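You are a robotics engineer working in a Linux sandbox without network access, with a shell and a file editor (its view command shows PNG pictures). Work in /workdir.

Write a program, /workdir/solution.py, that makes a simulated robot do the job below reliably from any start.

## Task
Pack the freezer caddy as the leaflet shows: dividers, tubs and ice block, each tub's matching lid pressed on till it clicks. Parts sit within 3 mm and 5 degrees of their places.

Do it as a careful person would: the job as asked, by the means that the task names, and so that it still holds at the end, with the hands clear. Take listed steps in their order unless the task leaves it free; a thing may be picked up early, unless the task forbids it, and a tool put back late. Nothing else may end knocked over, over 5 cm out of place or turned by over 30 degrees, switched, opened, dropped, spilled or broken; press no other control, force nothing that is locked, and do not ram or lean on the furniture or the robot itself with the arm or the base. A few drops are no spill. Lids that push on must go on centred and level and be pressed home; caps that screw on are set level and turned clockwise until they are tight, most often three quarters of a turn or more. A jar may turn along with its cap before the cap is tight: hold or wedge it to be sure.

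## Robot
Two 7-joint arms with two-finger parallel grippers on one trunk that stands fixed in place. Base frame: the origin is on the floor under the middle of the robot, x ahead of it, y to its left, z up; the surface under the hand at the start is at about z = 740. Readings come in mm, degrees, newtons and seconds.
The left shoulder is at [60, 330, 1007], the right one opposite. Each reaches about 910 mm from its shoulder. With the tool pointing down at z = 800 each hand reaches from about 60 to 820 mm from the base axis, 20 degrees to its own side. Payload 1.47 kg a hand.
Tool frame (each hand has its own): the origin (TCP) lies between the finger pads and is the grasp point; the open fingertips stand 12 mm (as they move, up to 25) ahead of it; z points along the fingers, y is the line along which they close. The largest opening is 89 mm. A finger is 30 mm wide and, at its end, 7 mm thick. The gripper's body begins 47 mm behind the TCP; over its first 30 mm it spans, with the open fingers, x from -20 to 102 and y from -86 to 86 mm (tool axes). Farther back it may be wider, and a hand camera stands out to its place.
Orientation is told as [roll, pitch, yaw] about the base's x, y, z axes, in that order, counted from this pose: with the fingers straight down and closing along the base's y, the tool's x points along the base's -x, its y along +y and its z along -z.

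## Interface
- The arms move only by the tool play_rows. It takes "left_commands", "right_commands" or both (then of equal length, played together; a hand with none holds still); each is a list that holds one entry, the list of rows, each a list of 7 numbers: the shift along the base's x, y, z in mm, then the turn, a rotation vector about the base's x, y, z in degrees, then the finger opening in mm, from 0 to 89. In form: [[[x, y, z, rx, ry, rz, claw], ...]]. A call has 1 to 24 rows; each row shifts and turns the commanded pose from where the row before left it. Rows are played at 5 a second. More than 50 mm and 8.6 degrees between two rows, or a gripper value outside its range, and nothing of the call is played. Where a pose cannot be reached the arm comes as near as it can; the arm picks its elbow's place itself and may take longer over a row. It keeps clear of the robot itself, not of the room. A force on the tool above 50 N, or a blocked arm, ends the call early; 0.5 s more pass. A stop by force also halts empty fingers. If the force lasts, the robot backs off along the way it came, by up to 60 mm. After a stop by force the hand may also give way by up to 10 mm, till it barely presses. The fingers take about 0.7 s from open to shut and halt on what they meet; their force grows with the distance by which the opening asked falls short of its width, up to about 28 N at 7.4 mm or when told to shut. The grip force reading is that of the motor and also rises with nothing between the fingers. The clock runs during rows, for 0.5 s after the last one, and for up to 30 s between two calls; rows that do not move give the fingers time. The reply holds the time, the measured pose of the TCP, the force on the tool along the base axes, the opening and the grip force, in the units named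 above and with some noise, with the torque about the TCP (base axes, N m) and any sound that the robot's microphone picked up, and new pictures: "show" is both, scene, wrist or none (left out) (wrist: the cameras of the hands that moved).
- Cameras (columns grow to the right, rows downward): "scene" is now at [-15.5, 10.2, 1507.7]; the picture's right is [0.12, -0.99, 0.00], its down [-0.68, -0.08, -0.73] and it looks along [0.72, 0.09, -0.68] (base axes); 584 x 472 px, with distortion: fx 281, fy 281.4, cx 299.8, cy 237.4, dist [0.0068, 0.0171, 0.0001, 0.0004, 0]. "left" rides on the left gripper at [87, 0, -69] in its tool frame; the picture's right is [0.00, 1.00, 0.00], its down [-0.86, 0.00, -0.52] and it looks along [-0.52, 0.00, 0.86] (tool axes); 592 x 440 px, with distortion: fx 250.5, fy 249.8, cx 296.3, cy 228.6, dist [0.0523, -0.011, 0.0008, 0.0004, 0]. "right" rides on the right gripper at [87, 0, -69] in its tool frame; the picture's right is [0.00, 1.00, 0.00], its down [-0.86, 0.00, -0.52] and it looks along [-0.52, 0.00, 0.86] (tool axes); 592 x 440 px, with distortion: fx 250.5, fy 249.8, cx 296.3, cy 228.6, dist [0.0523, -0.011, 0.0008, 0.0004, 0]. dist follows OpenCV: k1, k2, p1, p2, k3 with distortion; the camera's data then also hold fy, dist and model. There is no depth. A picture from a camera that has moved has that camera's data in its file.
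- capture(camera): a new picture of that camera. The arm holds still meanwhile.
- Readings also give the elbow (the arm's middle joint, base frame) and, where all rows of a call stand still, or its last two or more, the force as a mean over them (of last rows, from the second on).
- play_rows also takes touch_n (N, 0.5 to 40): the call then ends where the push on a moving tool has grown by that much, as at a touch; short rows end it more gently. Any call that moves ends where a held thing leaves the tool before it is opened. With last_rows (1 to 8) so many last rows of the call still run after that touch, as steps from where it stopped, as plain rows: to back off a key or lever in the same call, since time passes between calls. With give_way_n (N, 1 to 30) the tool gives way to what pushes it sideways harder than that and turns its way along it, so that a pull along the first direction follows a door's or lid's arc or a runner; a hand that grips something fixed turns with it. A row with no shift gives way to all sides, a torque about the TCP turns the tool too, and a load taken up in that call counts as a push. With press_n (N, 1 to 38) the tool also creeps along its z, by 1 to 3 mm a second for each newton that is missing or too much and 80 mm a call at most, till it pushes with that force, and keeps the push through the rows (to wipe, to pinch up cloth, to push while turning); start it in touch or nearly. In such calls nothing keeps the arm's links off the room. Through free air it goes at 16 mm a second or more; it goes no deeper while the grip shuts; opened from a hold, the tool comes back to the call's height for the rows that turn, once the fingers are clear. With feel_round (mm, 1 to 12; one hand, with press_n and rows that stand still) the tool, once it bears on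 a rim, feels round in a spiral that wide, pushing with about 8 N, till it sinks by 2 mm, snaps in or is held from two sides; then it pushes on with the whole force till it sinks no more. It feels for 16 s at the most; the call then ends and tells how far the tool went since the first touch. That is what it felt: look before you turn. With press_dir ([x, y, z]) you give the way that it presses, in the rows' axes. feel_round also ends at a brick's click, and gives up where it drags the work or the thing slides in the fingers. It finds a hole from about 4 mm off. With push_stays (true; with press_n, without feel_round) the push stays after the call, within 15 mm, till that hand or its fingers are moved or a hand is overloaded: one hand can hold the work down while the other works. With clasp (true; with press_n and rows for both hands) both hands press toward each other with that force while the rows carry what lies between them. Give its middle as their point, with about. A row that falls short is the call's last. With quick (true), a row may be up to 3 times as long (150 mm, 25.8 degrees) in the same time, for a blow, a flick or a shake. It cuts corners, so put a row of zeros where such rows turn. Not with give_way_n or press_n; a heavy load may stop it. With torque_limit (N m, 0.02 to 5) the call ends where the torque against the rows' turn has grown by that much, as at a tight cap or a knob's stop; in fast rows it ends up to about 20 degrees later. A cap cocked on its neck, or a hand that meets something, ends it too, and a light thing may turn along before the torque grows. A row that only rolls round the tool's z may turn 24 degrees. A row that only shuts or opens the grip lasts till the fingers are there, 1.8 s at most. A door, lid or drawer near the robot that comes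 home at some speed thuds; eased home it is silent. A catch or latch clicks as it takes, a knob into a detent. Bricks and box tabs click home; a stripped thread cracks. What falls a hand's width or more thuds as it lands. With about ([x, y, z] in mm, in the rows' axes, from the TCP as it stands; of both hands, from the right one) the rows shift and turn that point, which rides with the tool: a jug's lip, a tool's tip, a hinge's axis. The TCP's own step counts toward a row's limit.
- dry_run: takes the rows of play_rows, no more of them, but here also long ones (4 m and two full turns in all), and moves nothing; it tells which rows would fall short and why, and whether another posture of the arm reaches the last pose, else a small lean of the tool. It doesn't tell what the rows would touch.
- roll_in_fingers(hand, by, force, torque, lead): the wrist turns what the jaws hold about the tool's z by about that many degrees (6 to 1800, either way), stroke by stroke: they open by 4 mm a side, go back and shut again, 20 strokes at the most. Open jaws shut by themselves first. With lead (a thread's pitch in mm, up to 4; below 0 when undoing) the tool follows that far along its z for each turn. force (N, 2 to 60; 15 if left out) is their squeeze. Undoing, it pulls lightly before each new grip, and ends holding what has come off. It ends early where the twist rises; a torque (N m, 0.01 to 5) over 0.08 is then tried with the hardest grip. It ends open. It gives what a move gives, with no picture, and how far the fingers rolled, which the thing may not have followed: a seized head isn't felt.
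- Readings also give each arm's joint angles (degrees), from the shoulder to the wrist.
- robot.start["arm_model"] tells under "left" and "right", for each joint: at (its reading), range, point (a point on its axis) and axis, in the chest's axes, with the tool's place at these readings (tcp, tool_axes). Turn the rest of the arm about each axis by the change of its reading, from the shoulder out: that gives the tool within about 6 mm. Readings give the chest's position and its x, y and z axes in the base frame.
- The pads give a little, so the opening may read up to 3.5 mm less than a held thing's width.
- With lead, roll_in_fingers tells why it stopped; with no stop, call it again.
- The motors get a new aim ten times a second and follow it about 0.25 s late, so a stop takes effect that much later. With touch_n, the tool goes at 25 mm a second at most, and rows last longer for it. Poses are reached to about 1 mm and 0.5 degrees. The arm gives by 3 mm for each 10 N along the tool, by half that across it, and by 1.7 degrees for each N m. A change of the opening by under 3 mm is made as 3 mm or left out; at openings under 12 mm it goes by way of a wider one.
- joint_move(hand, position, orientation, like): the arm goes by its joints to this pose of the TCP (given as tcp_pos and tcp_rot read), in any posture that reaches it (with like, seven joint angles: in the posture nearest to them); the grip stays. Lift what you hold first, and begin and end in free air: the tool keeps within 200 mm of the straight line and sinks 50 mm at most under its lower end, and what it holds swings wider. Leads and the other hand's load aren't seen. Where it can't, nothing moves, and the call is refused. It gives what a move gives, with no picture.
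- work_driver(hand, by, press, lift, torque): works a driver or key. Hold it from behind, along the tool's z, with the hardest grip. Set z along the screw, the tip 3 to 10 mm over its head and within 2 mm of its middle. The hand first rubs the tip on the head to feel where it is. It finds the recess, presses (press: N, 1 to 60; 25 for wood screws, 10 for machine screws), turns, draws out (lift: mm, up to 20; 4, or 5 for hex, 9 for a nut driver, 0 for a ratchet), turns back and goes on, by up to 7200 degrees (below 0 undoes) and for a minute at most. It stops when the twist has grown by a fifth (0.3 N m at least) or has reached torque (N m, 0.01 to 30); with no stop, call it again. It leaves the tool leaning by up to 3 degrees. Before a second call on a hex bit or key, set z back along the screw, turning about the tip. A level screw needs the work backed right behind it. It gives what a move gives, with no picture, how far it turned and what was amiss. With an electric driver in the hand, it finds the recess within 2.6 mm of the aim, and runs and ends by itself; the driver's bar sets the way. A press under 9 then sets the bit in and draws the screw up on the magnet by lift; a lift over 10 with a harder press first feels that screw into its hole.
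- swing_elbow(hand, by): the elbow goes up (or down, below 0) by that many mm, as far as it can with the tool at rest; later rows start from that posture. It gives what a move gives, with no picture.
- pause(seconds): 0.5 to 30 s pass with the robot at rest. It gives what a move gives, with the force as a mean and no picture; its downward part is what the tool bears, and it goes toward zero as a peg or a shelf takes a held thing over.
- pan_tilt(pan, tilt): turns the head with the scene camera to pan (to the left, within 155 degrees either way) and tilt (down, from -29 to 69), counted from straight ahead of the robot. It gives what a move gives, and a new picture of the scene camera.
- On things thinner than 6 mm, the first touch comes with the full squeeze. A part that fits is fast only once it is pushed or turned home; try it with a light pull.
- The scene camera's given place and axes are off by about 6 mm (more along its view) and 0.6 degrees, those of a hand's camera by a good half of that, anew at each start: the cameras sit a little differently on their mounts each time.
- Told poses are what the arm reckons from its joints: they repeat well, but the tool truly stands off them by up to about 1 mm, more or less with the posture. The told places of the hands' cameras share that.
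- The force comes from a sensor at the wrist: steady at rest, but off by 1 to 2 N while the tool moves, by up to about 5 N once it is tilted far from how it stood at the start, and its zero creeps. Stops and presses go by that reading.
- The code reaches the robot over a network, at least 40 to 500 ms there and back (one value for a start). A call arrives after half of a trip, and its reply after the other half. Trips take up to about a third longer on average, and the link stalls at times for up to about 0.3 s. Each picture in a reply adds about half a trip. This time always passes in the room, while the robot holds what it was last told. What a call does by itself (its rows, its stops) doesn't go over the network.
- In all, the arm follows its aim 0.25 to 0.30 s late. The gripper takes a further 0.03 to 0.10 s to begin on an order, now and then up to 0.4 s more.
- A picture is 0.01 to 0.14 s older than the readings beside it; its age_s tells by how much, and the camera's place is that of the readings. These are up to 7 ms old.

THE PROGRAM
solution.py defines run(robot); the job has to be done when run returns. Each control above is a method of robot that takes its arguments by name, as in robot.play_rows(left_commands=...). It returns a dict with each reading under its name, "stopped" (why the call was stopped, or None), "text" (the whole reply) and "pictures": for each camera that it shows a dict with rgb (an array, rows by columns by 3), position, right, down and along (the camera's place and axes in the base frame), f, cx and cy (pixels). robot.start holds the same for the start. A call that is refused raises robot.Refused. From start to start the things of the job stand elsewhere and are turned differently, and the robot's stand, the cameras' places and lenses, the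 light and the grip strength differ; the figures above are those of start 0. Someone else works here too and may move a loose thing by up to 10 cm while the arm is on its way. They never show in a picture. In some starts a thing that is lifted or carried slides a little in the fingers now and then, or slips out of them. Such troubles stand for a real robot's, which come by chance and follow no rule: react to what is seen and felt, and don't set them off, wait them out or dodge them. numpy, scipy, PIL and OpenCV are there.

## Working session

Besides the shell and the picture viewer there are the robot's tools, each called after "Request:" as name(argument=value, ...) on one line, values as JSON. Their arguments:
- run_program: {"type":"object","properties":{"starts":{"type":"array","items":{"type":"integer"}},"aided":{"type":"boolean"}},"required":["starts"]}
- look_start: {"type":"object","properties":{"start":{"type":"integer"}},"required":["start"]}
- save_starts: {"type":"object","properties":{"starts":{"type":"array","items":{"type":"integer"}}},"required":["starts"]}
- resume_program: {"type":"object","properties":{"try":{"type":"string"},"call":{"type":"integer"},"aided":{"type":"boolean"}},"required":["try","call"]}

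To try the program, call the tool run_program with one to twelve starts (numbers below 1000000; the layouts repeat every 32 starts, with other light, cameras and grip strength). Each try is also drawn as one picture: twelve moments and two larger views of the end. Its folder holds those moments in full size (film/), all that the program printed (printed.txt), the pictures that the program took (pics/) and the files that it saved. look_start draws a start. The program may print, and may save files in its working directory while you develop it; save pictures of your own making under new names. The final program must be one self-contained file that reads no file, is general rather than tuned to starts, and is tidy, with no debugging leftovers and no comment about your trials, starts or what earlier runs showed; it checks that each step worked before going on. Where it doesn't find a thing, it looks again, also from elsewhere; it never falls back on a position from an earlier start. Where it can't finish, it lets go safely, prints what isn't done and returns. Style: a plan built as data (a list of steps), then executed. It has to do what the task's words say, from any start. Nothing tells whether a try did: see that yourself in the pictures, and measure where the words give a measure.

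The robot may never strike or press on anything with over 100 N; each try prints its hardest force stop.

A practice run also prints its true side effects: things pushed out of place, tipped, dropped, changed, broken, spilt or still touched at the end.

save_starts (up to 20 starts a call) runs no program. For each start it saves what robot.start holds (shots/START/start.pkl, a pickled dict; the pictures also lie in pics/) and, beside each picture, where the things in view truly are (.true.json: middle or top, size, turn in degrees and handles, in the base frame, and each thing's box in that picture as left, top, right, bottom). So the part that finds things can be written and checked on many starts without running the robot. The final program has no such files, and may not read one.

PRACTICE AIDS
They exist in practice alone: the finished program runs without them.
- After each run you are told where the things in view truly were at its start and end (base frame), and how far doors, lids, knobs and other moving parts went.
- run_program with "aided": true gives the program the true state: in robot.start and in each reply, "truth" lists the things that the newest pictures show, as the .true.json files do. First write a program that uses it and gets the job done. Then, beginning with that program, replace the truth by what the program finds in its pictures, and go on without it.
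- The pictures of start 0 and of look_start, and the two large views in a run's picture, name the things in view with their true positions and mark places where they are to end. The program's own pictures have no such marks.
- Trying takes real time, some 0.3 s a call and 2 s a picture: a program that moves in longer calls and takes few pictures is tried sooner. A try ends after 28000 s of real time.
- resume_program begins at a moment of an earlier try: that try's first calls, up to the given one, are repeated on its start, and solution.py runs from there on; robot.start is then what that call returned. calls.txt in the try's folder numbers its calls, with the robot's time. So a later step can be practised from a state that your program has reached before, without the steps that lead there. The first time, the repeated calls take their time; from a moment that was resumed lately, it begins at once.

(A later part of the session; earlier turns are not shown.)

```bash
cd /workdir && cat src/f_packer.py
```

```text
# ---------------------------------------------------------------- skills

ATTEMPTS = 8
BARELY_SEEN = 0.4               # the share of an outline that is left where glare or a neighbour hides the rest
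LID_SEAT = 48.0                 # of a closed lid's lower edge over its tub's foot
FOOD_UNDER = {lid: food for food, lid in LIDS.items()}


@dataclass(eq=False)
class Step:
    """One part and its place in the caddy, whose x runs to the right and whose y runs to the back."""
    skill: str
    kind: Kind
    x: float
    y: float
    yaw: float = 0.0

    @property
    def pose(self):
        return upright((self.x, self.y, FLOOR - TABLE + (LID_SEAT if self.skill == "cap" else 0)), self.yaw)

    def __str__(self):
        return f"the {self.kind.name} at {self.x:.0f}, {self.y:.0f} mm from the caddy's middle"


@dataclass
class Load:
    """A thing in a hand."""
    arm: Arm
    kind: Kind
    grasp: Pose                 # the tool's pose in the thing's frame
    width: float                # between the pads
    lay: np.ndarray             # the thing's axes in which it can be put down from this grip
    tare: float = 0.0           # the upward force that the hand read before it gripped

    @property
    def points(self):
        return self.grasp.local(self.kind.hull())

    def locate(self, view):
        """Corrects the grasp by where the hand's camera sees the thing, which may have slid between the pads."""
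        if not self.arm.holding:
            raise Trouble(f"the {self.kind.name} has slipped out of the fingers")
        guess = view.tool @ self.grasp.inverse()
        pads = upright(view.tool.world(Z * 15), heading(view.tool.R[:, 1]) - 90)
        level = fit_outline([view], self.kind.shape, guess, (3, 1.5, 0.5, 0, 0, 1.5), (4, 2, 1.5), axes=pads)
        slid = self.kind not in DIVIDERS and fit_outline([view], self.kind.shape, guess, (5, 1.5, 5, 0, 6, 1.5),
                                                         (8, 4, 2, 1.5), axes=pads)
        print("   in hand", level.change, round(level.support, 2), level.count, *(("slid", slid.change, round(slid.support, 2), slid.doubt[[2, 4]]) if slid is not False else ())) #DBG
        if slid and (not level or np.any(np.abs(slid.change[[2, 4]]) > 1.5 + 3 * slid.doubt[[2, 4]])):
            self.grasp = slid.pose.inverse() @ view.tool
            print("   SLID") #DBG
        elif level.support > BARELY_SEEN:
            self.grasp = level.pose.shifted(-Z * level.change[2]).inverse() @ view.tool
        else:
            raise Trouble(f"the {self.kind.name} does not lie in the fingers as it should")


def mouth_of(place):
    """The point over a place in the caddy at which a camera is aimed."""
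    return np.r_[place.p[:2], FLOOR + 40]


def rack_under(divider_pose):
    """The rack's plate and the posts between which the dividers stand; the long one stands in the last row."""
    last_row = upright(divider_pose.p, wrap(divider_pose.yaw + 90, 180) - 90)
    posts = [Thing(Kind("post", (10, 14, 14)), last_row @ Pose(foot))
             for foot in corners((-125, -31, 31, 125), (0, -36, -72), (0,))]
    return posts + [Thing(Kind("plate", (298, 99, 4)), last_row @ Pose((0, -36, -4)))]


def leaflet_behind(divider_pose):
    """The leaflet, which leans back behind the rack."""
    foot = Pose((divider_pose.p[0] + 35, divider_pose.p[1], FLOOR), turn(Y * -60) @ turn(Z * 90))
    return Thing(Kind("leaflet", (430, 330, 10), colour="any"), foot @ Pose((0, -165, -10)))


class Packer:
    """What is known of the table, and the skills that pack the caddy."""

    def __init__(self, robot, plan):
        self.body, self.plan = Body(robot), plan
        self.arms = (self.body.left, self.body.right)
        self.caddy, self.leaflet, self.load = None, None, None
        self.loose, self.trays, self.rack, self.done, self.failed_grips = [], [], [], [], []
        self.unsure, self.caddy_shifted, self.surveys = True, False, 0

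    def use(self, arm):
        self.body.other(arm).go_home()
        if arm.turned_over(SHOULDER_ROLL) or arm.turned_over(WRIST_ROLL):
            arm.go_home()
        return arm

    # Looking

    def sweep(self, arm, x, aside, z, tilt):
        """Views from above, along the arm's half of the table."""
        self.use(arm).claw = 10
        views = []
        for y in (480, 340, 180, 20) if arm.sign > 0 else (-420, -280, -120, 40):
            arm.move(camera_over(np.array([x, min(y + aside, 480), z], float), 180, tilt))
            views.append(arm.look())
        return views

    def survey(self):
        """Looks over the table with both hands' cameras, and from other places while something is missing."""
        caddy, untouched = None, not self.caddy
        self.surveys += 1
        for number, line in enumerate(((600, 0, 1090, 28), (700, 30, 1060, 20), (480, -40, 1080, 15))):
            sweeps = [self.sweep(arm, *line) for arm in self.arms]
            if number == 0:
                self.trays = find_trays(sum(sweeps, []))
                self.loose = [thing for thing in self.loose
                              if thing.standing and any(refit(views, thing, 4).support > 0.45 for views in sweeps)]
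            caddy = caddy or max(filter(None, map(find_caddy, sweeps)), key=lambda fit: fit.count, default=None)
            if not caddy:
                continue
            self.caddy = self.caddy_at(caddy.pose)
            if untouched:
                for _, thing in sorted([entry for views in sweeps for entry in find_parts(views)], key=lambda e: -e[0]):
                    self.note(thing)
            for kind in self.missing():
                for point in sightings(sum(sweeps, []), kind, self.known(), (560, 0), (330, 640)):
                    if self.examine(kind, point):
                        break
            print("survey", self.caddy.pose.p, self.caddy.pose.yaw, len(self.loose), len(self.trays), [kind.name for kind in self.missing()]) #DBG
            if not self.missing():
                return
        if not caddy:
            raise Trouble("the caddy was not found")

    def examine(self, kind, point):
        """Looks at a place from four sides, and notes how the part lies there. Tells whether there is one.

        The sides change from one survey to the next.
        """
        arm = self.use(self.arms[int(point[1] < 0)])
        arm.claw, views = OPEN, []
        arm.move(*arm.way_up())
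        for bearing in np.add((60, 135, 225, 300), 15 * (self.surveys % 3 - 1)):
            tool = Pose(Z * (HIGH + 60), tool_axes(heading(point - arm.shoulder) + bearing * arm.sign))
            arm.move(arm.within_reach(viewpoint(tool, np.minimum(point, (np.inf, 400, np.inf)), 0)))
            views.append(arm.look())
        thing = find_stray(views, kind, point, self.known() + self.rack)
        print("   EXAMINED", kind.name, *((thing.middle, "%.0f" % lean(thing.pose.R[:, 2]), thing.standing) if thing else ()), [(t["centre"], t["tilt"]) for t in self.body.reading.get("truth", []) if t["name"][-3:] in kind.name and flat_distance(t["centre"], point) < 60]) #DBG
        if thing:
            self.loose.append(thing)
        return bool(thing)

    def caddy_at(self, pose):
        """The caddy, which looks the same both ways round, at this pose and facing as it did before."""
        ahead = self.caddy.pose.yaw if self.caddy else -90
        return Thing(CADDY, upright([*pose.p[:2], TABLE], ahead + wrap(pose.yaw - ahead, 180)))

    def note(self, thing):
        if all(other.distance(thing.pose.p + Z) > 6 for other in self.loose):
            self.loose.append(thing)
            if thing.kind is LONG:
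                self.rack, self.leaflet = rack_under(thing.pose), leaflet_behind(thing.pose)

    def missing(self):
        needed = Counter(step.kind for step in self.plan if step.skill != "check" and step not in self.done)
        return list((needed - Counter(thing.kind for thing in self.loose)).elements())

    def packed(self):
        return [Thing(step.kind, self.caddy.pose @ step.pose) for step in self.done]

    def known(self):
        return self.loose + self.packed() + self.trays + [self.caddy] + [self.leaflet] * bool(self.leaflet)

    def obstacles(self, beside):
        """Everything on the table but the parts that stand at that pose."""
        return [thing for thing in self.known() if thing.kind.wall or flat_distance(thing.pose.p, beside.p) > 10]

    def spot(self, thing, view, within):
        """Corrects a thing's pose by a view from close by."""
        fit = refit([view], thing, within)
        print("   spot", fit.change[[0, 1, 2, 5]], round(fit.support, 2), fit.count) #DBG
        if fit.support < BARELY_SEEN or flat_distance(fit.pose.p, thing.pose.p) > 1.7 * within:
            raise Trouble(f"the {thing.kind.name} is not where it was")
        thing.pose = upright([*fit.pose.p[:2], thing.pose.p[2]], fit.pose.yaw)

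    def fit_caddy(self, views, guess, hiding):
        """Fits the caddy together with its dividers, which are seen where the tubs hide its walls."""
        dividers = tuple(step.kind.shape[0].at(step.pose) for step in self.done if step.skill == "slot")
        contents = [(guess @ step.pose).world(step.kind.hull()) for step in self.done if step.skill != "slot"]
        return refit(views, Thing(replace(CADDY, shape=CADDY.shape + dividers), guess), 4, hiding + contents)

    def spot_caddy(self, arm, view, hiding):
        """Corrects the caddy's pose by a view, or searches for it. Tells whether it has been moved."""
        before = self.caddy.pose
        fit = self.fit_caddy([view], before, hiding)
        print("   caddy", fit.change[[0, 1, 2, 5]], round(fit.support, 2), fit.count, fit.doubt[[0, 1, 5]]) #DBG
        if not fit or fit.support < 0.7:
            arm.move(arm.within_reach(arm.aim.shifted(Z * 90)))
            views = [view, arm.look()]
            found = self.caddy_at(find_caddy(views).pose).pose
            fits = [fit, self.fit_caddy(views, before, hiding), self.fit_caddy(views, found, hiding)]
            print("   second look", [(before.local(f.pose.p), round(f.support, 2)) for f in fits]) #DBG
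            fit = max(filter(None, fits), key=lambda fit: fit.count, default=None)
        if not fit:
            raise Trouble("the caddy is not where it was")
        self.caddy = self.caddy_at(fit.pose)
        return flat_distance(before.p, fit.pose.p) > 8

    # Picking

    def choose(self, step):
        """The part that is easiest to bring to the step's place, and the grip for it."""
        place = self.caddy.pose @ step.pose
        things = [thing for thing in self.loose if thing.kind is step.kind]
        things = [thing for thing in things if flat_distance(thing.pose.p, place.p) < 15] or things
        if not things:
            raise Trouble(f"no {step.kind.name} was found")
        options = [(thing, choose_grip(self.arms, thing, self.obstacles(thing.pose), place, self.obstacles(place)))
                   for thing in things]
        return min(options, key=lambda option: option[1].cost)

    def approach(self, thing, grip):
        """Looks at a loose part from close by, on the way to gripping it."""
        arm, tool, flat = self.use(grip.arm), grip.tool_on(thing), thing.kind in DIVIDERS
        print("   take", arm.side, "cost %.1f" % grip.cost, "at", thing.pose.p, "tilt", *swing_and_yaw(tool.R)) #DBG
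        top = np.r_[(tool if flat else thing.pose).p[:2], thing.pose.p[2] + thing.kind.levels[-1]]
        arm.claw = OPEN
        arm.move(lifted(arm.aim), viewpoint(lifted(tool), top, -8 if flat else 18))
        self.loose.remove(thing)
        self.spot(thing, arm.look(), 6)

    def grip(self, thing, grip):
        """Lowers the open fingers round the thing, makes sure that it is still there, and shuts them."""
        arm, kind, handle, tool = grip.arm, thing.kind, grip.handle, grip.tool_on(thing)
        self.failed_grips.append(tool)
        arm.claw = opening_for(handle.width)
        arm.move(lifted(tool), tool.shifted(Z * (kind.size[2] - handle.low + 6)))
        tare = arm.force[2]
        if arm.move(tool, step=4, touch=5) and arm.pose.p[2] > tool.p[2] + 1:
            raise Trouble(f"the fingers met something beside the {kind.name}")
        self.spot(thing, arm.look(), 3)
        arm.shut_on(handle.width, 3, 1.5)
        self.failed_grips.pop()
        print("   gripped", arm.gap, arm.read("grasp_force"), arm.force, arm.pose.p - tool.p) #DBG
        hold = grip.hold.shifted(Z * (arm.pose.p[2] - tool.p[2]))
        self.load = Load(arm, kind, grip.place @ hold, handle.width, np.eye(3), tare)

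    def lift_off(self, height):
        """Raises the load a little, and puts it back if more than its weight hangs on the fingers."""
        load, arm = self.load, self.load.arm
        tool = arm.aim
        arm.move(tool.shifted(Z * height), step=5)
        print("   weighs %.1f" % (load.tare - arm.force[2])) #DBG
        if load.tare - arm.force[2] > load.kind.weight + 1.3:
            self.failed_grips.append(tool)
            arm.move(tool, step=3, touch=6)
            self.release(load)
            raise Trouble(f"something else came up with the {load.kind.name}")

    def slide(self, thing, grip, shift):
        """Grips a thing and moves it a little way, just off its floor; shift is a pose that leads there."""
        self.grip(thing, grip)
        arm, tool = grip.arm, grip.arm.pose
        arm.move(tool.shifted(Z * 2), (shift @ tool).shifted(Z * 2), step=1)
        arm.move(shift @ tool, step=1, touch=3)
        self.release(self.load)

    def draw_clear(self, lid):
        """Takes a lid by its upper edge and slides it away from the tray's rim."""
        around = self.obstacles(lid.pose)
        shift = way_out(lid.pose.world(circle(30, 3)), circles(8, 16, 24), dict.fromkeys(around, 20))
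        around = [thing for thing in around if thing.kind is not TRAY]
        grip = choose_grip(self.arms, lid, around, lid.pose, around, UPPER_EDGE)
        print("   CLEARING", shift) #DBG
        self.approach(lid, grip)
        self.slide(lid, grip, Pose(shift))
        self.loose.append(Thing(lid.kind, lid.pose.shifted(shift)))

    def take(self, step):
        """Grips a part for the step and lifts it clear. Gives the arm that holds it."""
        thing, grip = self.choose(step)
        rim_cost = room_cost(grip.tool_on(thing), gripper_points(grip.handle.width), self.trays)
        if step.skill == "cap" and rim_cost > COLLISION:
            self.draw_clear(thing)
            thing, grip = self.choose(step)
        self.approach(thing, grip)
        self.grip(thing, grip)
        self.lift_off(14)
        grip.arm.move(lifted(grip.arm.aim, self.load.points))
        return grip.arm

    # Placing

    def find_place(self, step):
        """Carries the load near its place, and gives that place as the hand's camera sees it."""
        load, arm = self.load, self.load.arm
        for _ in range(3):
            place = self.caddy.pose @ step.pose
            above = lifted(place @ load.grasp, load.points)
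            station = above.shifted(Z * 50) if step.skill == "slot" else viewpoint(above, mouth_of(place), 18)
            arm.move(station, pivot=load.points.mean(0))
            view = arm.look()
            load.locate(view)
            hiding = [view.tool.world(load.points)]
            if not self.spot_caddy(arm, view, hiding):
                break
        place = self.caddy.pose @ step.pose
        if step.skill == "cap":
            tub = Thing(TUBS[FOOD_UNDER[step.kind]], place.shifted(-Z * LID_SEAT))
            fit = refit([view], tub, 4, hiding)
            print("   tub", fit.change[:3], round(fit.support, 2), fit.count) #DBG
            if not fit:
                raise Trouble(f"the {tub.kind.name} is not in its place")
            place = Pose([*fit.pose.p[:2], place.p[2]], place.R)
        return place

    def set_down(self, step, hover, touch, proud):
        """Lowers the load into its place from the height hover, and lets go if it is less than proud over it.

        A lid that lands on the rim pushes the tub toward the side to which it is off, so the next aim is the other way.
        """
        load, arm, place, allowance = self.load, self.load.arm, None, np.zeros(3)
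        for _ in range(4):
            before, place = place, self.find_place(step)
            if before and step.skill == "cap":
                allowance += unit(before.p - place.p) * min(0.7, 2 * flat_distance(before.p, place.p))
            arm.move(lifted(place @ load.grasp, load.points), (place @ load.grasp).shifted(Z * hover))
            load.locate(arm.look())
            tool = place.shifted(allowance) @ load.grasp
            arm.move(tool.shifted(Z * (hover - 1)), tool.shifted(-Z * 1.0), step=3, touch=touch)
            print("   lowered", arm.pose.p - tool.p, turn_vector(arm.pose.R @ tool.R.T), arm.force) #DBG
            if arm.pose.p[2] - tool.p[2] < proud:
                self.release(load)
                return place
            arm.move(lifted(arm.aim, load.points), step=12)
        raise Trouble(f"the {step.kind.name} does not go into its place")

    def release(self, load):
        """Opens the fingers and raises them over what they held."""
        arm, self.load = load.arm, None
        arm.set_claw(opening_for(load.width))
        top = arm.aim.world(load.points)[:, 2].max()
        arm.move(lifted(arm.aim, height=top + 8), step=10)

    def press_on(self, arm, top, proud, force):
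        """Presses with shut fingers on a thing whose top is to lie at this point, unless it is more than proud over it.

        Gives how far over the point the fingers ended.
        """
        yaw = swing_and_yaw(arm.aim.R)[1]
        tools = [Pose(top, tool_axes(yaw, tilt)) @ Pose((13 * bool(tilt), 0, -fingertip(0)))
                 for tilt in range(0, 35, 5)]
        tool = min(tools, key=lambda tool: arm.strain(tool) + (1 + tool.R[2, 2]) * 20)
        arm.move(tool.shifted(Z * (proud + 15)))
        arm.set_claw(0)
        touched = arm.move(tool.shifted(Z * (proud + 5)), tool.shifted(-Z * 4), step=2.5, touch=4)
        print("   tips", touched, arm.pose.p - tool.p, *swing_and_yaw(tool.R)) #DBG
        if touched and arm.pose.p[2] - tool.p[2] < proud:
            arm.press(force, proud + 1)
        height = arm.pose.p[2] - tool.p[2]
        print("   height %.1f" % height) #DBG
        arm.move(arm.aim.shifted(Z * 15), step=8)
        return height

    def inspect(self, step, arm):
        """Looks at the part just placed, and once more from higher up if it is not seen. Gives it as it stands."""
        arm.claw = OPEN
        for height, bearing in ((50, 16), (100, 5)):
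            place = self.caddy.pose @ step.pose
            station = viewpoint(lifted(Pose(place.p, arm.aim.R)).shifted(Z * height), mouth_of(place), bearing)
            if step.skill == "slot":
                station = lifted(arm.aim).shifted(Z * height)
                aside = station.R[:, 1]
                station = station.shifted(60 * aside * np.sign(aside @ (arm.shoulder - station.p)))
            arm.move(lifted(arm.aim), arm.within_reach(station))
            view = arm.look()
            self.spot_caddy(arm, view, [Thing(step.kind, place).hull()])
            place = self.caddy.pose @ step.pose
            fit = refit([view], Thing(step.kind, place), 4)
            print("   OFF", fit.change[[0, 1, 2, 5]], round(fit.support, 2), fit.count) #DBG
            if fit:
                return Thing(step.kind, upright([*fit.pose.p[:2], place.p[2]], fit.pose.yaw))
        raise Trouble(f"the {step.kind.name} is not seen in its place")

    def centre(self, step, arm):
        """Checks where the part stands, and shifts it while it is off its place."""
        for limit in (1.5, 1.7, 2.0, 2.3):
            thing, place = self.inspect(step, arm), self.caddy.pose @ step.pose
            if flat_distance(thing.pose.p, place.p) < limit and abs(wrap(thing.pose.yaw - place.yaw)) < 1.5 * limit:
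                return
            around = self.obstacles(place)
            self.slide(thing, choose_grip([arm], thing, around, place, around), place @ thing.pose.inverse())
        raise Trouble(f"the {step.kind.name} does not stay in the middle of its place")

    # Setting fallen parts upright

    def pinch(self, arm, pose, pinch):
        """Slides the open fingers over a thing with this pose and shuts them. Gives the tool's pose in its frame."""
        tool = pose @ pinch.hold
        if arm.move(tool @ Pose(-Z * 12), tool @ Pose(Z * 1.5), step=4, touch=4):
            print("   touched", tool.local(arm.pose.p), arm.force) #DBG
            if tool.local(arm.pose.p)[2] < -pinch.depth - 3:
                raise Trouble("the fingers met something on their way")
        leeway = min(7, pinch.width / 2)
        arm.shut_on(pinch.width, leeway, leeway)
        print("   pinched", arm.side, pinch.width, arm.gap, arm.force, tool.local(arm.pose.p)) #DBG
        return pinch.hold @ Pose(Z * tool.local(arm.pose.p)[2])

    def hand_over(self, handover):
        """Passes the load to the other hand in the air."""
        load, giver, taker = self.load, self.load.arm, self.body.other(self.load.arm)
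        giver.move(handover.pose @ load.grasp, pivot=load.points.mean(0))
        taker.claw = opening_for(handover.pinch.width)
        taker.move(handover.pose @ handover.pinch.hold @ Pose(-Z * 70))
        taker.look() #DBG
        try:
            grasp = self.pinch(taker, giver.pose @ load.grasp.inverse(), handover.pinch)
            self.load = Load(taker, load.kind, grasp, taker.gap, np.eye(3))
        finally:
            idle, width = (taker, handover.pinch.width) if self.load is load else (giver, load.width)
            idle.set_claw(opening_for(width))
            idle.move(idle.aim @ Pose(-Z * 90), step=12)
            idle.go_home()

    def put_down(self):
        """Sets the load on a free spot of the table, and gives that spot."""
        load, arm = self.load, self.load.arm
        spot = free_spot(load, self.known())
        tool = spot @ load.grasp
        arm.move(*arm.way_up(load.points), lifted(tool, load.points, HIGH), pivot=load.points.mean(0))
        arm.move(lifted(tool, load.points))
        arm.move(tool.shifted(-Z * 8), step=5, touch=5)
        print("   put down", spot.p, arm.pose.p - tool.p, arm.force) #DBG
        self.release(load)
        self.failed_grips.clear()
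        return spot

    def seize(self, plan):
        """Comes down on a thing and pinches it as planned."""
        thing, arm, pinch = plan.thing, self.use(plan.arm), plan.pinch
        tool = plan.pose @ pinch.hold
        print("   RESCUE", thing.kind.name, arm.side, pinch.hold.p, pinch.width, pinch.depth, *swing_and_yaw(tool.R), *((plan.handover.pinch.hold.p, plan.handover.pinch.depth, "%.1f" % plan.handover.cost) if plan.handover else ())) #DBG
        before = tool @ Pose(-Z * 50)
        self.failed_grips.append(tool)
        arm.claw = opening_for(pinch.width)
        arm.move(*arm.way_up(), arm.within_reach(lifted(before, height=HIGH)))
        if arm.move(before, step=5, touch=5):
            raise Trouble(f"the hand met something over the {thing.kind.name}")
        tare = arm.force[2]
        grasp = self.pinch(arm, plan.pose, pinch)
        self.failed_grips.pop()
        return Load(arm, thing.kind, grasp, arm.gap, plan.pose.R if plan.handover else np.eye(3), tare)

    def plan_for(self, thing, movable=()):
        fixed = [other for other in self.known() + self.rack if other is not thing and other not in movable]
        return plan_rescue(self.arms, thing, fixed, movable, self.failed_grips)

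    def rescue(self, plan):
        """Picks up a part and stands it on a free spot of the table."""
        thing, arm = plan.thing, plan.arm
        self.loose.remove(thing)
        self.load = self.seize(plan)
        self.lift_off(30)
        if plan.handover:
            arm.move(*arm.way_up(self.load.points))
            self.hand_over(plan.handover)
        self.find_again(Thing(thing.kind, self.put_down()))

    def find_again(self, thing):
        if not self.examine(thing.kind, thing.middle):
            raise Trouble(f"the {thing.kind.name} is not where it should be")

    def shift_caddy(self, stray):
        """Slides the caddy by its wall a little way off a part that has fallen beside it."""
        foot = self.caddy.pose.world(CADDY.shape[0].points * (1, 1, 0.1))
        shift = way_out(foot, circle(32), {**dict.fromkeys(self.loose + self.trays + self.rack, 5), stray: 60})
        wall = self.seize(self.plan_for(self.caddy))
        self.caddy_shifted, start = True, wall.arm.pose.p
        try:
            wall.arm.move(wall.arm.aim.shifted(shift), step=4, touch=12)
        finally:
            self.caddy.pose = self.caddy.pose.shifted((wall.arm.pose.p - start) * (1, 1, 0))
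            print("   SHIFTED caddy", shift, wall.arm.pose.p - start, wall.arm.force) #DBG
            self.release(wall)

    def draw_out(self, plan):
        """Slides a divider that lies flat under the fingertips, if that makes room. Tells whether it does."""
        thing, arm = plan.thing, plan.arm
        if thing.kind not in DIVIDERS or thing.hull()[:, 2].max() > FLOOR + 4:
            return False
        edges = thing.pose.world(corners(np.linspace(-0.5, 0.5, 21), (0,), (0, 1)) * thing.kind.size)
        around = [other for other in self.known() + self.rack if other is not thing]
        shift = way_out(edges, circles(0, 7, 14, 21), dict.fromkeys(around, 20))
        if not shift.any():
            return False
        tool = Pose(thing.middle, plan.pose.R @ plan.pinch.hold.R) @ Pose(-Z * fingertip(0))
        self.use(arm).claw = 0
        arm.move(*arm.way_up(), arm.within_reach(lifted(tool, height=HIGH)), lifted(tool))
        arm.move(tool.shifted(-Z * 4), step=4, touch=4)
        arm.move(arm.aim.shifted(-Z * 2), arm.aim.shifted(shift - Z * 2), step=2, touch=15)
        print("   DRAWN", shift, arm.pose.p - tool.p, arm.force) #DBG
        return True

    def resisted(self, thing):
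        """Whether a grip has failed on the thing where it is now."""
        return any(thing.distance(tool.world(Z * 20)) < 0 for tool in self.failed_grips)

    def tidy(self):
        """Stands up the parts that have fallen, the uppermost first, and makes room for the fingers where need be."""
        for _ in range(6):
            strays = [thing for thing in self.loose if not thing.standing or self.resisted(thing)]
            if not strays:
                return
            stray = max(strays, key=lambda thing: thing.hull()[:, 2].max())
            movable = [thing for thing in self.loose if thing.standing and thing is not stray]
            if not self.caddy_shifted and np.any(2 * np.abs(self.caddy.pose.local(stray.middle)[:2]) > CADDY.size[:2]):
                movable.append(self.caddy)
            plan = self.plan_for(stray, movable)
            if plan.blockers: print("   BLOCKED by", [(thing.kind.name, thing.pose.p) for thing in plan.blockers]) #DBG
            if self.caddy in plan.blockers:
                self.shift_caddy(stray)
            elif plan.blockers:
                self.rescue(self.plan_for(plan.blockers[0]))
            elif not ((plan.cramped or self.failed_grips) and self.draw_out(plan)):
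                self.rescue(plan)
                continue
            self.loose.remove(stray)
            self.find_again(stray)
        raise Trouble("a part does not stay upright")

    # The skills that the plan names

    def slot(self, step):
        arm = self.take(step)
        place = self.set_down(step, hover=41, touch=6, proud=20)
        if abs(self.press_on(arm, place.p + Z * step.kind.size[2], proud=21, force=8)) > 2.5:
            raise Trouble(f"the {step.kind.name} does not go all the way down")
        self.inspect(step, arm)
        self.done.append(step)

    def stand(self, step):
        arm = self.take(step)
        self.set_down(step, hover=41, touch=4, proud=10)
        self.centre(step, arm)
        self.done.append(step)

    def cap(self, step):
        for _ in range(3):
            arm = self.take(step)
            self.body.clicked = False
            try:
                place = self.set_down(step, hover=15, touch=4, proud=4.5)
                self.press_on(arm, place.p + Z * step.kind.size[2], proud=5, force=38)
            finally:
                self.done += [step] * self.body.clicked
            if self.body.clicked:
                return
            self.loose.append(self.inspect(step, arm))
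        raise Trouble(f"the {step.kind.name} does not click")

    def check(self, step):
        self.centre(step, self.use(self.arms[int(step.x > 0)]))
        self.done.append(step)

    # Carrying out a step

    def let_go(self):
        """Puts down what a hand still holds, and takes both hands clear."""
        if self.load and self.load.arm.holding:
            self.use(self.load.arm)
            self.put_down()
        self.load = None
        for arm in sorted(self.arms, key=lambda arm: arm.pose.p[2]):
            arm.go_home()

    def get_bearings(self):
        self.let_go()
        for arm in self.arms:
            if not arm.calibrated:
                self.use(arm).calibrate()
        self.survey()
        self.unsure = False

    def do(self, step):
        """Does a step. After a trouble it looks over the table again and begins the step anew."""
        for _ in range(ATTEMPTS):
            try:
                if self.unsure:
                    self.get_bearings()
                self.tidy()
                getattr(self, step.skill)(step)
            except Trouble as trouble:
                print(f"Trouble with {step}: {trouble}")
                self.unsure = True
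            if step in self.done:
                return
        raise Trouble(f"{step} did not succeed")
```

```bash
cd /workdir && cat src/c_things.py src/g_plan.py && cat m59.py
```

```text
# ---------------------------------------------------------------- things

@dataclass(eq=False)
class Kind:
    """A sort of thing. Its origin is the middle of its foot, and its length lies along x."""
    name: str
    size: tuple
    corner: float = 0.0         # the radius of its corners, seen from above
    period: float = 180.0       # the turn after which it looks the same; 0 if it is round
    wall: float = 0.0           # the thickness of its wall, if it is open above
    colour: str = "white"
    levels: tuple = ()          # heights at which its colour fills its outline
    shape: tuple = ()
    weight: float = 0.4

    def distance(self, points):
        """How far points in its frame lie outside it, seen from above."""
        q = np.abs(points[..., :2]) - np.array(self.size[:2]) / 2 + self.corner
        outside = np.linalg.norm(np.maximum(q, 0), axis=-1) + np.minimum(q.max(-1), 0) - self.corner
        return np.maximum(outside, -outside - self.wall) if self.wall else outside

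    def hull(self):
        length, width, height = self.size
        if self.period:
            return corners((-length / 2, length / 2), (-width / 2, width / 2), (0, height))
        return np.r_[circle(length / 2), circle(length / 2, height)]


@dataclass(eq=False)
class Thing:
    kind: Kind
    pose: Pose

    def hull(self):
        return self.pose.world(self.kind.hull())

    def distance(self, points):
        """How far points lie outside it."""
        local, half = self.pose.local(points), self.kind.size[2] / 2
        return np.maximum(self.kind.distance(local), np.abs(local[..., 2] - half) - half)

    @property
    def middle(self):
        return self.pose.world(Z * self.kind.size[2] / 2)

    @property
    def standing(self):
        """Whether it stands upright on the table or on a floor, as it did at first."""
        return lean(self.pose.R[:, 2]) < 0.1 and self.pose.p[2] < FLOOR + 0.1


def divider(name, length, notches=()):
    """A plate on edge. Its ends and the dark notches in its top edge tell where it lies lengthwise."""
    ends = [(-length / 2, -1), (length / 2, 1)] + [(x - 3.5 * side, side) for x in notches for side in (-1, 1)]
    marks = [((x, y, 36), Y, side * X, 0 * Z) for x, side in ends for y in (-0.9, -0.3, 0.3, 0.9)]
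    return Kind(name, (length, 4, 36), colour="teal", levels=(13, 23, 33),
                shape=(box_edges((length, 4, 36), 0.3, "teal", 4, 5, top_only=True),
                       Edges(*np.array(marks).transpose(1, 0, 2), 0, "teal")))


def rim_edges():
    """Both edges of the caddy's rim, which is brighter than what lies beside it."""
    outer, inner = (box_edges((288 - less, 148 - less, 36), 0, "white", 4, 5, top_only=True) for less in (0, 8))
    outer.top = inner.top = np.zeros(3)
    inner.side = -inner.side
    return outer, inner


def food_edges(colour):
    """The food in a tub shows its colour where it is seen through the tub's mouth."""
    (r0, z0), (r1, z1) = (25.8, 44.5), (26.4, 56.0)
    return ring_edges(r0, [(z0, 0)], 0, colour, (r1, z1)), ring_edges(r1, [(z1, 0)], 0, colour, (r0, z0))


FOODS = {"tomato": "red", "broth": "yellow", "spinach": "green"}
TUBS = {food: Kind(f"{food} tub", (54, 54, 56), 27, 0, colour=colour, levels=(44.5,), weight=1.1,
                   shape=food_edges(colour)) for food, colour in FOODS.items()}
LIDS = {food: Kind(f"{colour} lid", (60, 60, 12), 30, 0, colour=colour, levels=(12,),
                   shape=(ring_edges(29.5, [(12, 1), (0, -1)], 1.5, colour),)) for food, colour in FOODS.items()}
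LONG, SHORT = DIVIDERS = divider("long divider", 279, (-70, 0, 70)), divider("short divider", 139)
CLOSED = {food: Kind(f"closed {food} tub", (60, 60, 60), 30, 0, colour=colour, levels=(60,),
                     shape=(ring_edges(29.5, [(60, 1), (48, -1)], 1.5, colour),)) for food, colour in FOODS.items()}
ICE = Kind("ice block", (56, 56, 65), 7, 90, colour="blue", levels=(54,), weight=1.9,
           shape=(box_edges((56, 56, 56), 7, "blue", 3, 9, top_only=True), box_edges((56, 56, 56), 7, "blue", 6, 9)))
CADDY = Kind("caddy", (288, 148, 36), wall=4, shape=rim_edges())
TRAY = Kind("tray", (296, 276, 11), 14, wall=12)        # with 4 mm to spare on either side of its rim
PARTS = [LONG, SHORT, ICE, *TUBS.values(), *LIDS.values()]


def refit(views, thing, within, hiding=(), rise=1):
    """Fits a thing that stands level within so many mm of where it is thought to be."""
    kind = thing.kind
    freedom = (within, within, rise, 0, 0, 100 * within / kind.size[0] if kind.period else 0)
    return fit_outline(views, kind.shape, thing.pose, freedom, (1.5 * within, 3, 1.5), hiding)


def laid_out(views, images, heights, reach=520):
    """A grid over the table, and on it each view's image: its least over the heights, masked where unseen."""
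    grid, layers = Grid((600, np.mean([view.camera.p[1] for view in views])), (340, reach), 2.0), []
    for view, image in zip(views, images):
        layer, seen = zip(*[grid.lay(view, image, z) for z in heights])
        layers.append(np.ma.array(np.min(layer, 0), mask=~np.all(seen, 0)))
    return grid, np.ma.stack(layers)


def blobs(grid, mask, z):
    """The pose, length and width of each patch of the mask."""
    for contour in cv2.findContours(np.uint8(mask), cv2.RETR_EXTERNAL, cv2.CHAIN_APPROX_NONE)[0]:
        middle, sides, yaw = cv2.minAreaRect(contour)
        yield (upright(grid.point(*middle, z), yaw + 90 * (sides[1] > sides[0])),
               grid.step * (np.sort(sides)[::-1] + 1))


def best_match(grid, layer, kind):
    """The pose on the table in which the kind's outline stands out most in the layer, and by how much."""
    offsets, matches = Grid((0, 0), 2 * (np.hypot(*kind.size[:2]) // 4) + 12, grid.step).xy, []
    for yaw in np.arange(0, 180, 2.0):
        apart = kind.distance(offsets @ turn(Z * yaw)[:2, :2])
        within, beside = np.clip(0.5 - apart / 2, 0, 1) * (apart > -8), np.abs(apart - 7) < 2
        weights = within / within.sum() - beside / beside.sum()
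        _, score, _, place = cv2.minMaxLoc(cv2.filter2D(np.float32(layer), -1, weights, borderType=cv2.BORDER_CONSTANT))
        matches.append((upright(grid.point(*place, TABLE), yaw), score))
    return max(matches, key=lambda match: match[1])


def find_caddy(views):
    """Searches the table for the bright line of the caddy's rim."""
    grid, layers = laid_out(views, [view.bright_lines() for view in views], [TABLE + CADDY.size[2]])
    return refit(views, Thing(CADDY, best_match(grid, layers.mean(0).filled(0), CADDY)[0]), 4)


def find_parts(views):
    """The parts that two views or more agree on, by their colour, size and height; each with how well it fits."""
    found = []
    for kind in PARTS:
        filled = [cv2.morphologyEx(view.coloured(kind.colour) * (1 - view.wood), cv2.MORPH_CLOSE, np.ones((5, 5)))
                  for view in views]
        grid, layers = laid_out(views, filled, FLOOR + np.array(kind.levels))
        masks = [layer.filled(0) > 0.4 for layer in (layers.min(0), *layers)]
        for guess, size in [blob for mask in masks for blob in blobs(grid, mask, FLOOR)]:
            known = any(thing.kind is kind and thing.distance(guess.p) < 4 for _, thing in found)
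            if np.all(np.abs(size - kind.size[:2]) < 14) and not known:
                fit = refit(views, Thing(kind, guess), 4)
                if fit.support > 0.7 and fit.witnesses > 1 and abs(fit.pose.p[2] - FLOOR) < 8:
                    found.append((fit.support, Thing(kind, upright([*fit.pose.p[:2], FLOOR], fit.pose.yaw))))
    return found


def find_trays(views):
    """The two dark trays, whose rims are in the fingers' way."""
    shades = [np.percentile(view.channel("white"), 75) - view.channel("white") for view in views]
    grid, layers = laid_out(views, shades, [FLOOR + 5], reach=740)
    dark, outline = np.clip(np.ma.median(layers, 0).filled(0), 0, 120), Kind("outline", (284, 264), 10)
    trays = []
    for _ in range(2):
        pose, contrast = best_match(grid, dark, outline)
        print("   tray", pose.p, pose.yaw, "%.0f" % contrast) #DBG
        trays += [Thing(TRAY, pose)] * (contrast > 20)
        dark *= outline.distance((grid.xy - pose.p[:2]) @ pose.R[:2, :2]) > 10
    return trays


# ---------------------------------------------------------------- the plan

COLUMNS = (-106.0, -35.0, 35.0, 106.0)          # the leaflet shows each part in the middle of its cell
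BACK_ROW = (36.0, ("tomato", "tomato", "tomato", "broth"))
FRONT_ROW = (-36.0, ("spinach", "spinach", "broth"))
ICE_CELL = (106.0, -36.0)


def row(skill, kinds, y, foods):
    """One step for each of a row's cells, from left to right."""
    return [Step(skill, kinds[food], x, y) for x, food in zip(COLUMNS, foods)]


LAST_LOOK = [*row("check", CLOSED, *BACK_ROW), *row("check", CLOSED, *FRONT_ROW), Step("check", ICE, *ICE_CELL)]

PLAN = [
    Step("slot", LONG, 0, 0),
    Step("slot", SHORT, -70, 0, 90),
    Step("slot", SHORT, 0, 0, 90),
    Step("slot", SHORT, 70, 0, 90),
    *row("stand", TUBS, *BACK_ROW),
    *row("cap", LIDS, *BACK_ROW),
    *row("stand", TUBS, *FRONT_ROW),
    *row("cap", LIDS, *FRONT_ROW),
    Step("stand", ICE, *ICE_CELL),
    *sorted(LAST_LOOK, key=lambda step: -step.x),
]


def run(robot):
    packer = Packer(robot, PLAN)
    try:
        for step in PLAN:
            if step in packer.done: continue #DBG
            packer.do(step)
    except Trouble as trouble:
        print(f"Stopped: {trouble}")
    for _ in range(2):
        with suppress(Trouble):
            packer.let_go()
    left = [f"{step.skill} {step}" for step in PLAN if step not in packer.done]
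    print("Not done: " + "; ".join(left) if left else "The caddy is packed.")
import sys,re,pickle,glob
from dev import *
num=lambda s:np.float64(s.split()); rows=[]; spots={}
for b in sys.argv[1:]:
  for d in sorted(glob.glob(f'runs/{b}*')):
    S=pickle.load(open(d+'/states.pkl','rb')); R=S[max(S)]['caddy'][5][:2,:2]; T={}; L=log(d[5:])
    def axes(c):
        s='left' if 'left_commands' in L[c-1][1] else 'right'; M=Rotation.from_euler('xyz',L[c-1][2][s+'_tcp_rot'],degrees=True).as_matrix()@FINGERS_DOWN
        x=unit(M[:2,0]); return s,np.c_[x,[-x[1],x[0]]],lean(-M[:,2])
    for t in open(d+'/out.txt'):
        m=re.search(r'STEP (\d+) the (.*) at (-?\d+), (-?\d+)',t)
        if m: k=int(m[1]); name=m[2]; e=T.setdefault((int(m[3]),int(m[4])),{'tub':[],'low':[],'hand':[],'run':d[5:],'k':k})
        c=int(re.match(r'\[(\d+)\]',t)[1]) if t[0]=='[' else 0
        m=re.search(r'spot \[(.*)\]',t)
        if m: spots.setdefault(name.split()[-1],[]).append(num(m[1])[2])
        m=re.search(r'OFF \[(.*)\]',t)
        if m and 'tub' in name:
            if k<19: e['stand']=R@num(m[1])[:2]; e['As']=axes(c-1)[1] if 'play' in L[c-2][0] else None
            else: e.setdefault('end',R@num(m[1])[:2])
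        if 'lid' in name:
            m=re.search(r'   tub \[(.*)\] (\S+) (\d+)',t)
            if m: e['tub'].append(R@num(m[1])[:2])
            m=re.search(r'in hand \[(.*?)\].*slid \[(.*?)\]',t)
            if m: e['hand'].append(np.r_[num(m[1])[:3],num(m[2])[[0,1,2,4]]])
            m=re.search(r'lowered \[(.*?)\]',t)
            if m: e['low'].append(num(m[1])); e['side'],e['A'],e['tilt']=axes(c)
    rows+=[e for e in T.values() if e['low'] and 'stand' in e and 'end' in e and e['As'] is not None]
print({k:(np.mean(v).round(2),np.std(v).round(2)) for k,v in spots.items()})
def show(name,v): v=np.array(v); print('%-22s'%name,len(v),v.mean(0),v.std(0))
print('axes: (toward the camera, left of that)')
for side in ('right','left'):
    r=[e for e in rows if e['side']==side]; print(side,'camera side',np.mean([e['A'][:,0] for e in r],0))
    show('tub-stand',[(e['tub'][0]-e['stand'])@e['A'] for e in r]); show('low',[e['low'][0][:2]@e['A'] for e in r])
    show('end-stand',[(e['end']-e['stand'])@e['A'] for e in r]); show('end-tub',[(e['end']-e['tub'][0])@e['A'] for e in r])
    show('pushed',[(e['tub'][1]-e['tub'][0])@e['A'] for e in r if len(e['tub'])>1] or [[0,0]])
    show('first in hand',[e['hand'][0] for e in r]);show('second in hand',[e['hand'][1] for e in r])
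show('stand in own axes',[e['stand']@e['As'] for e in rows])
for lo,hi in ((0,2),(2,12),(12,40)): show(f'tilt {lo}-{hi} end-stand',[(e['end']-e['stand'])@e['A'] for e in rows if lo<=e['tilt']<hi]); print('   retried',np.mean([len(e['low'])>1 for e in rows if lo<=e['tilt']<hi]).round(2))
```

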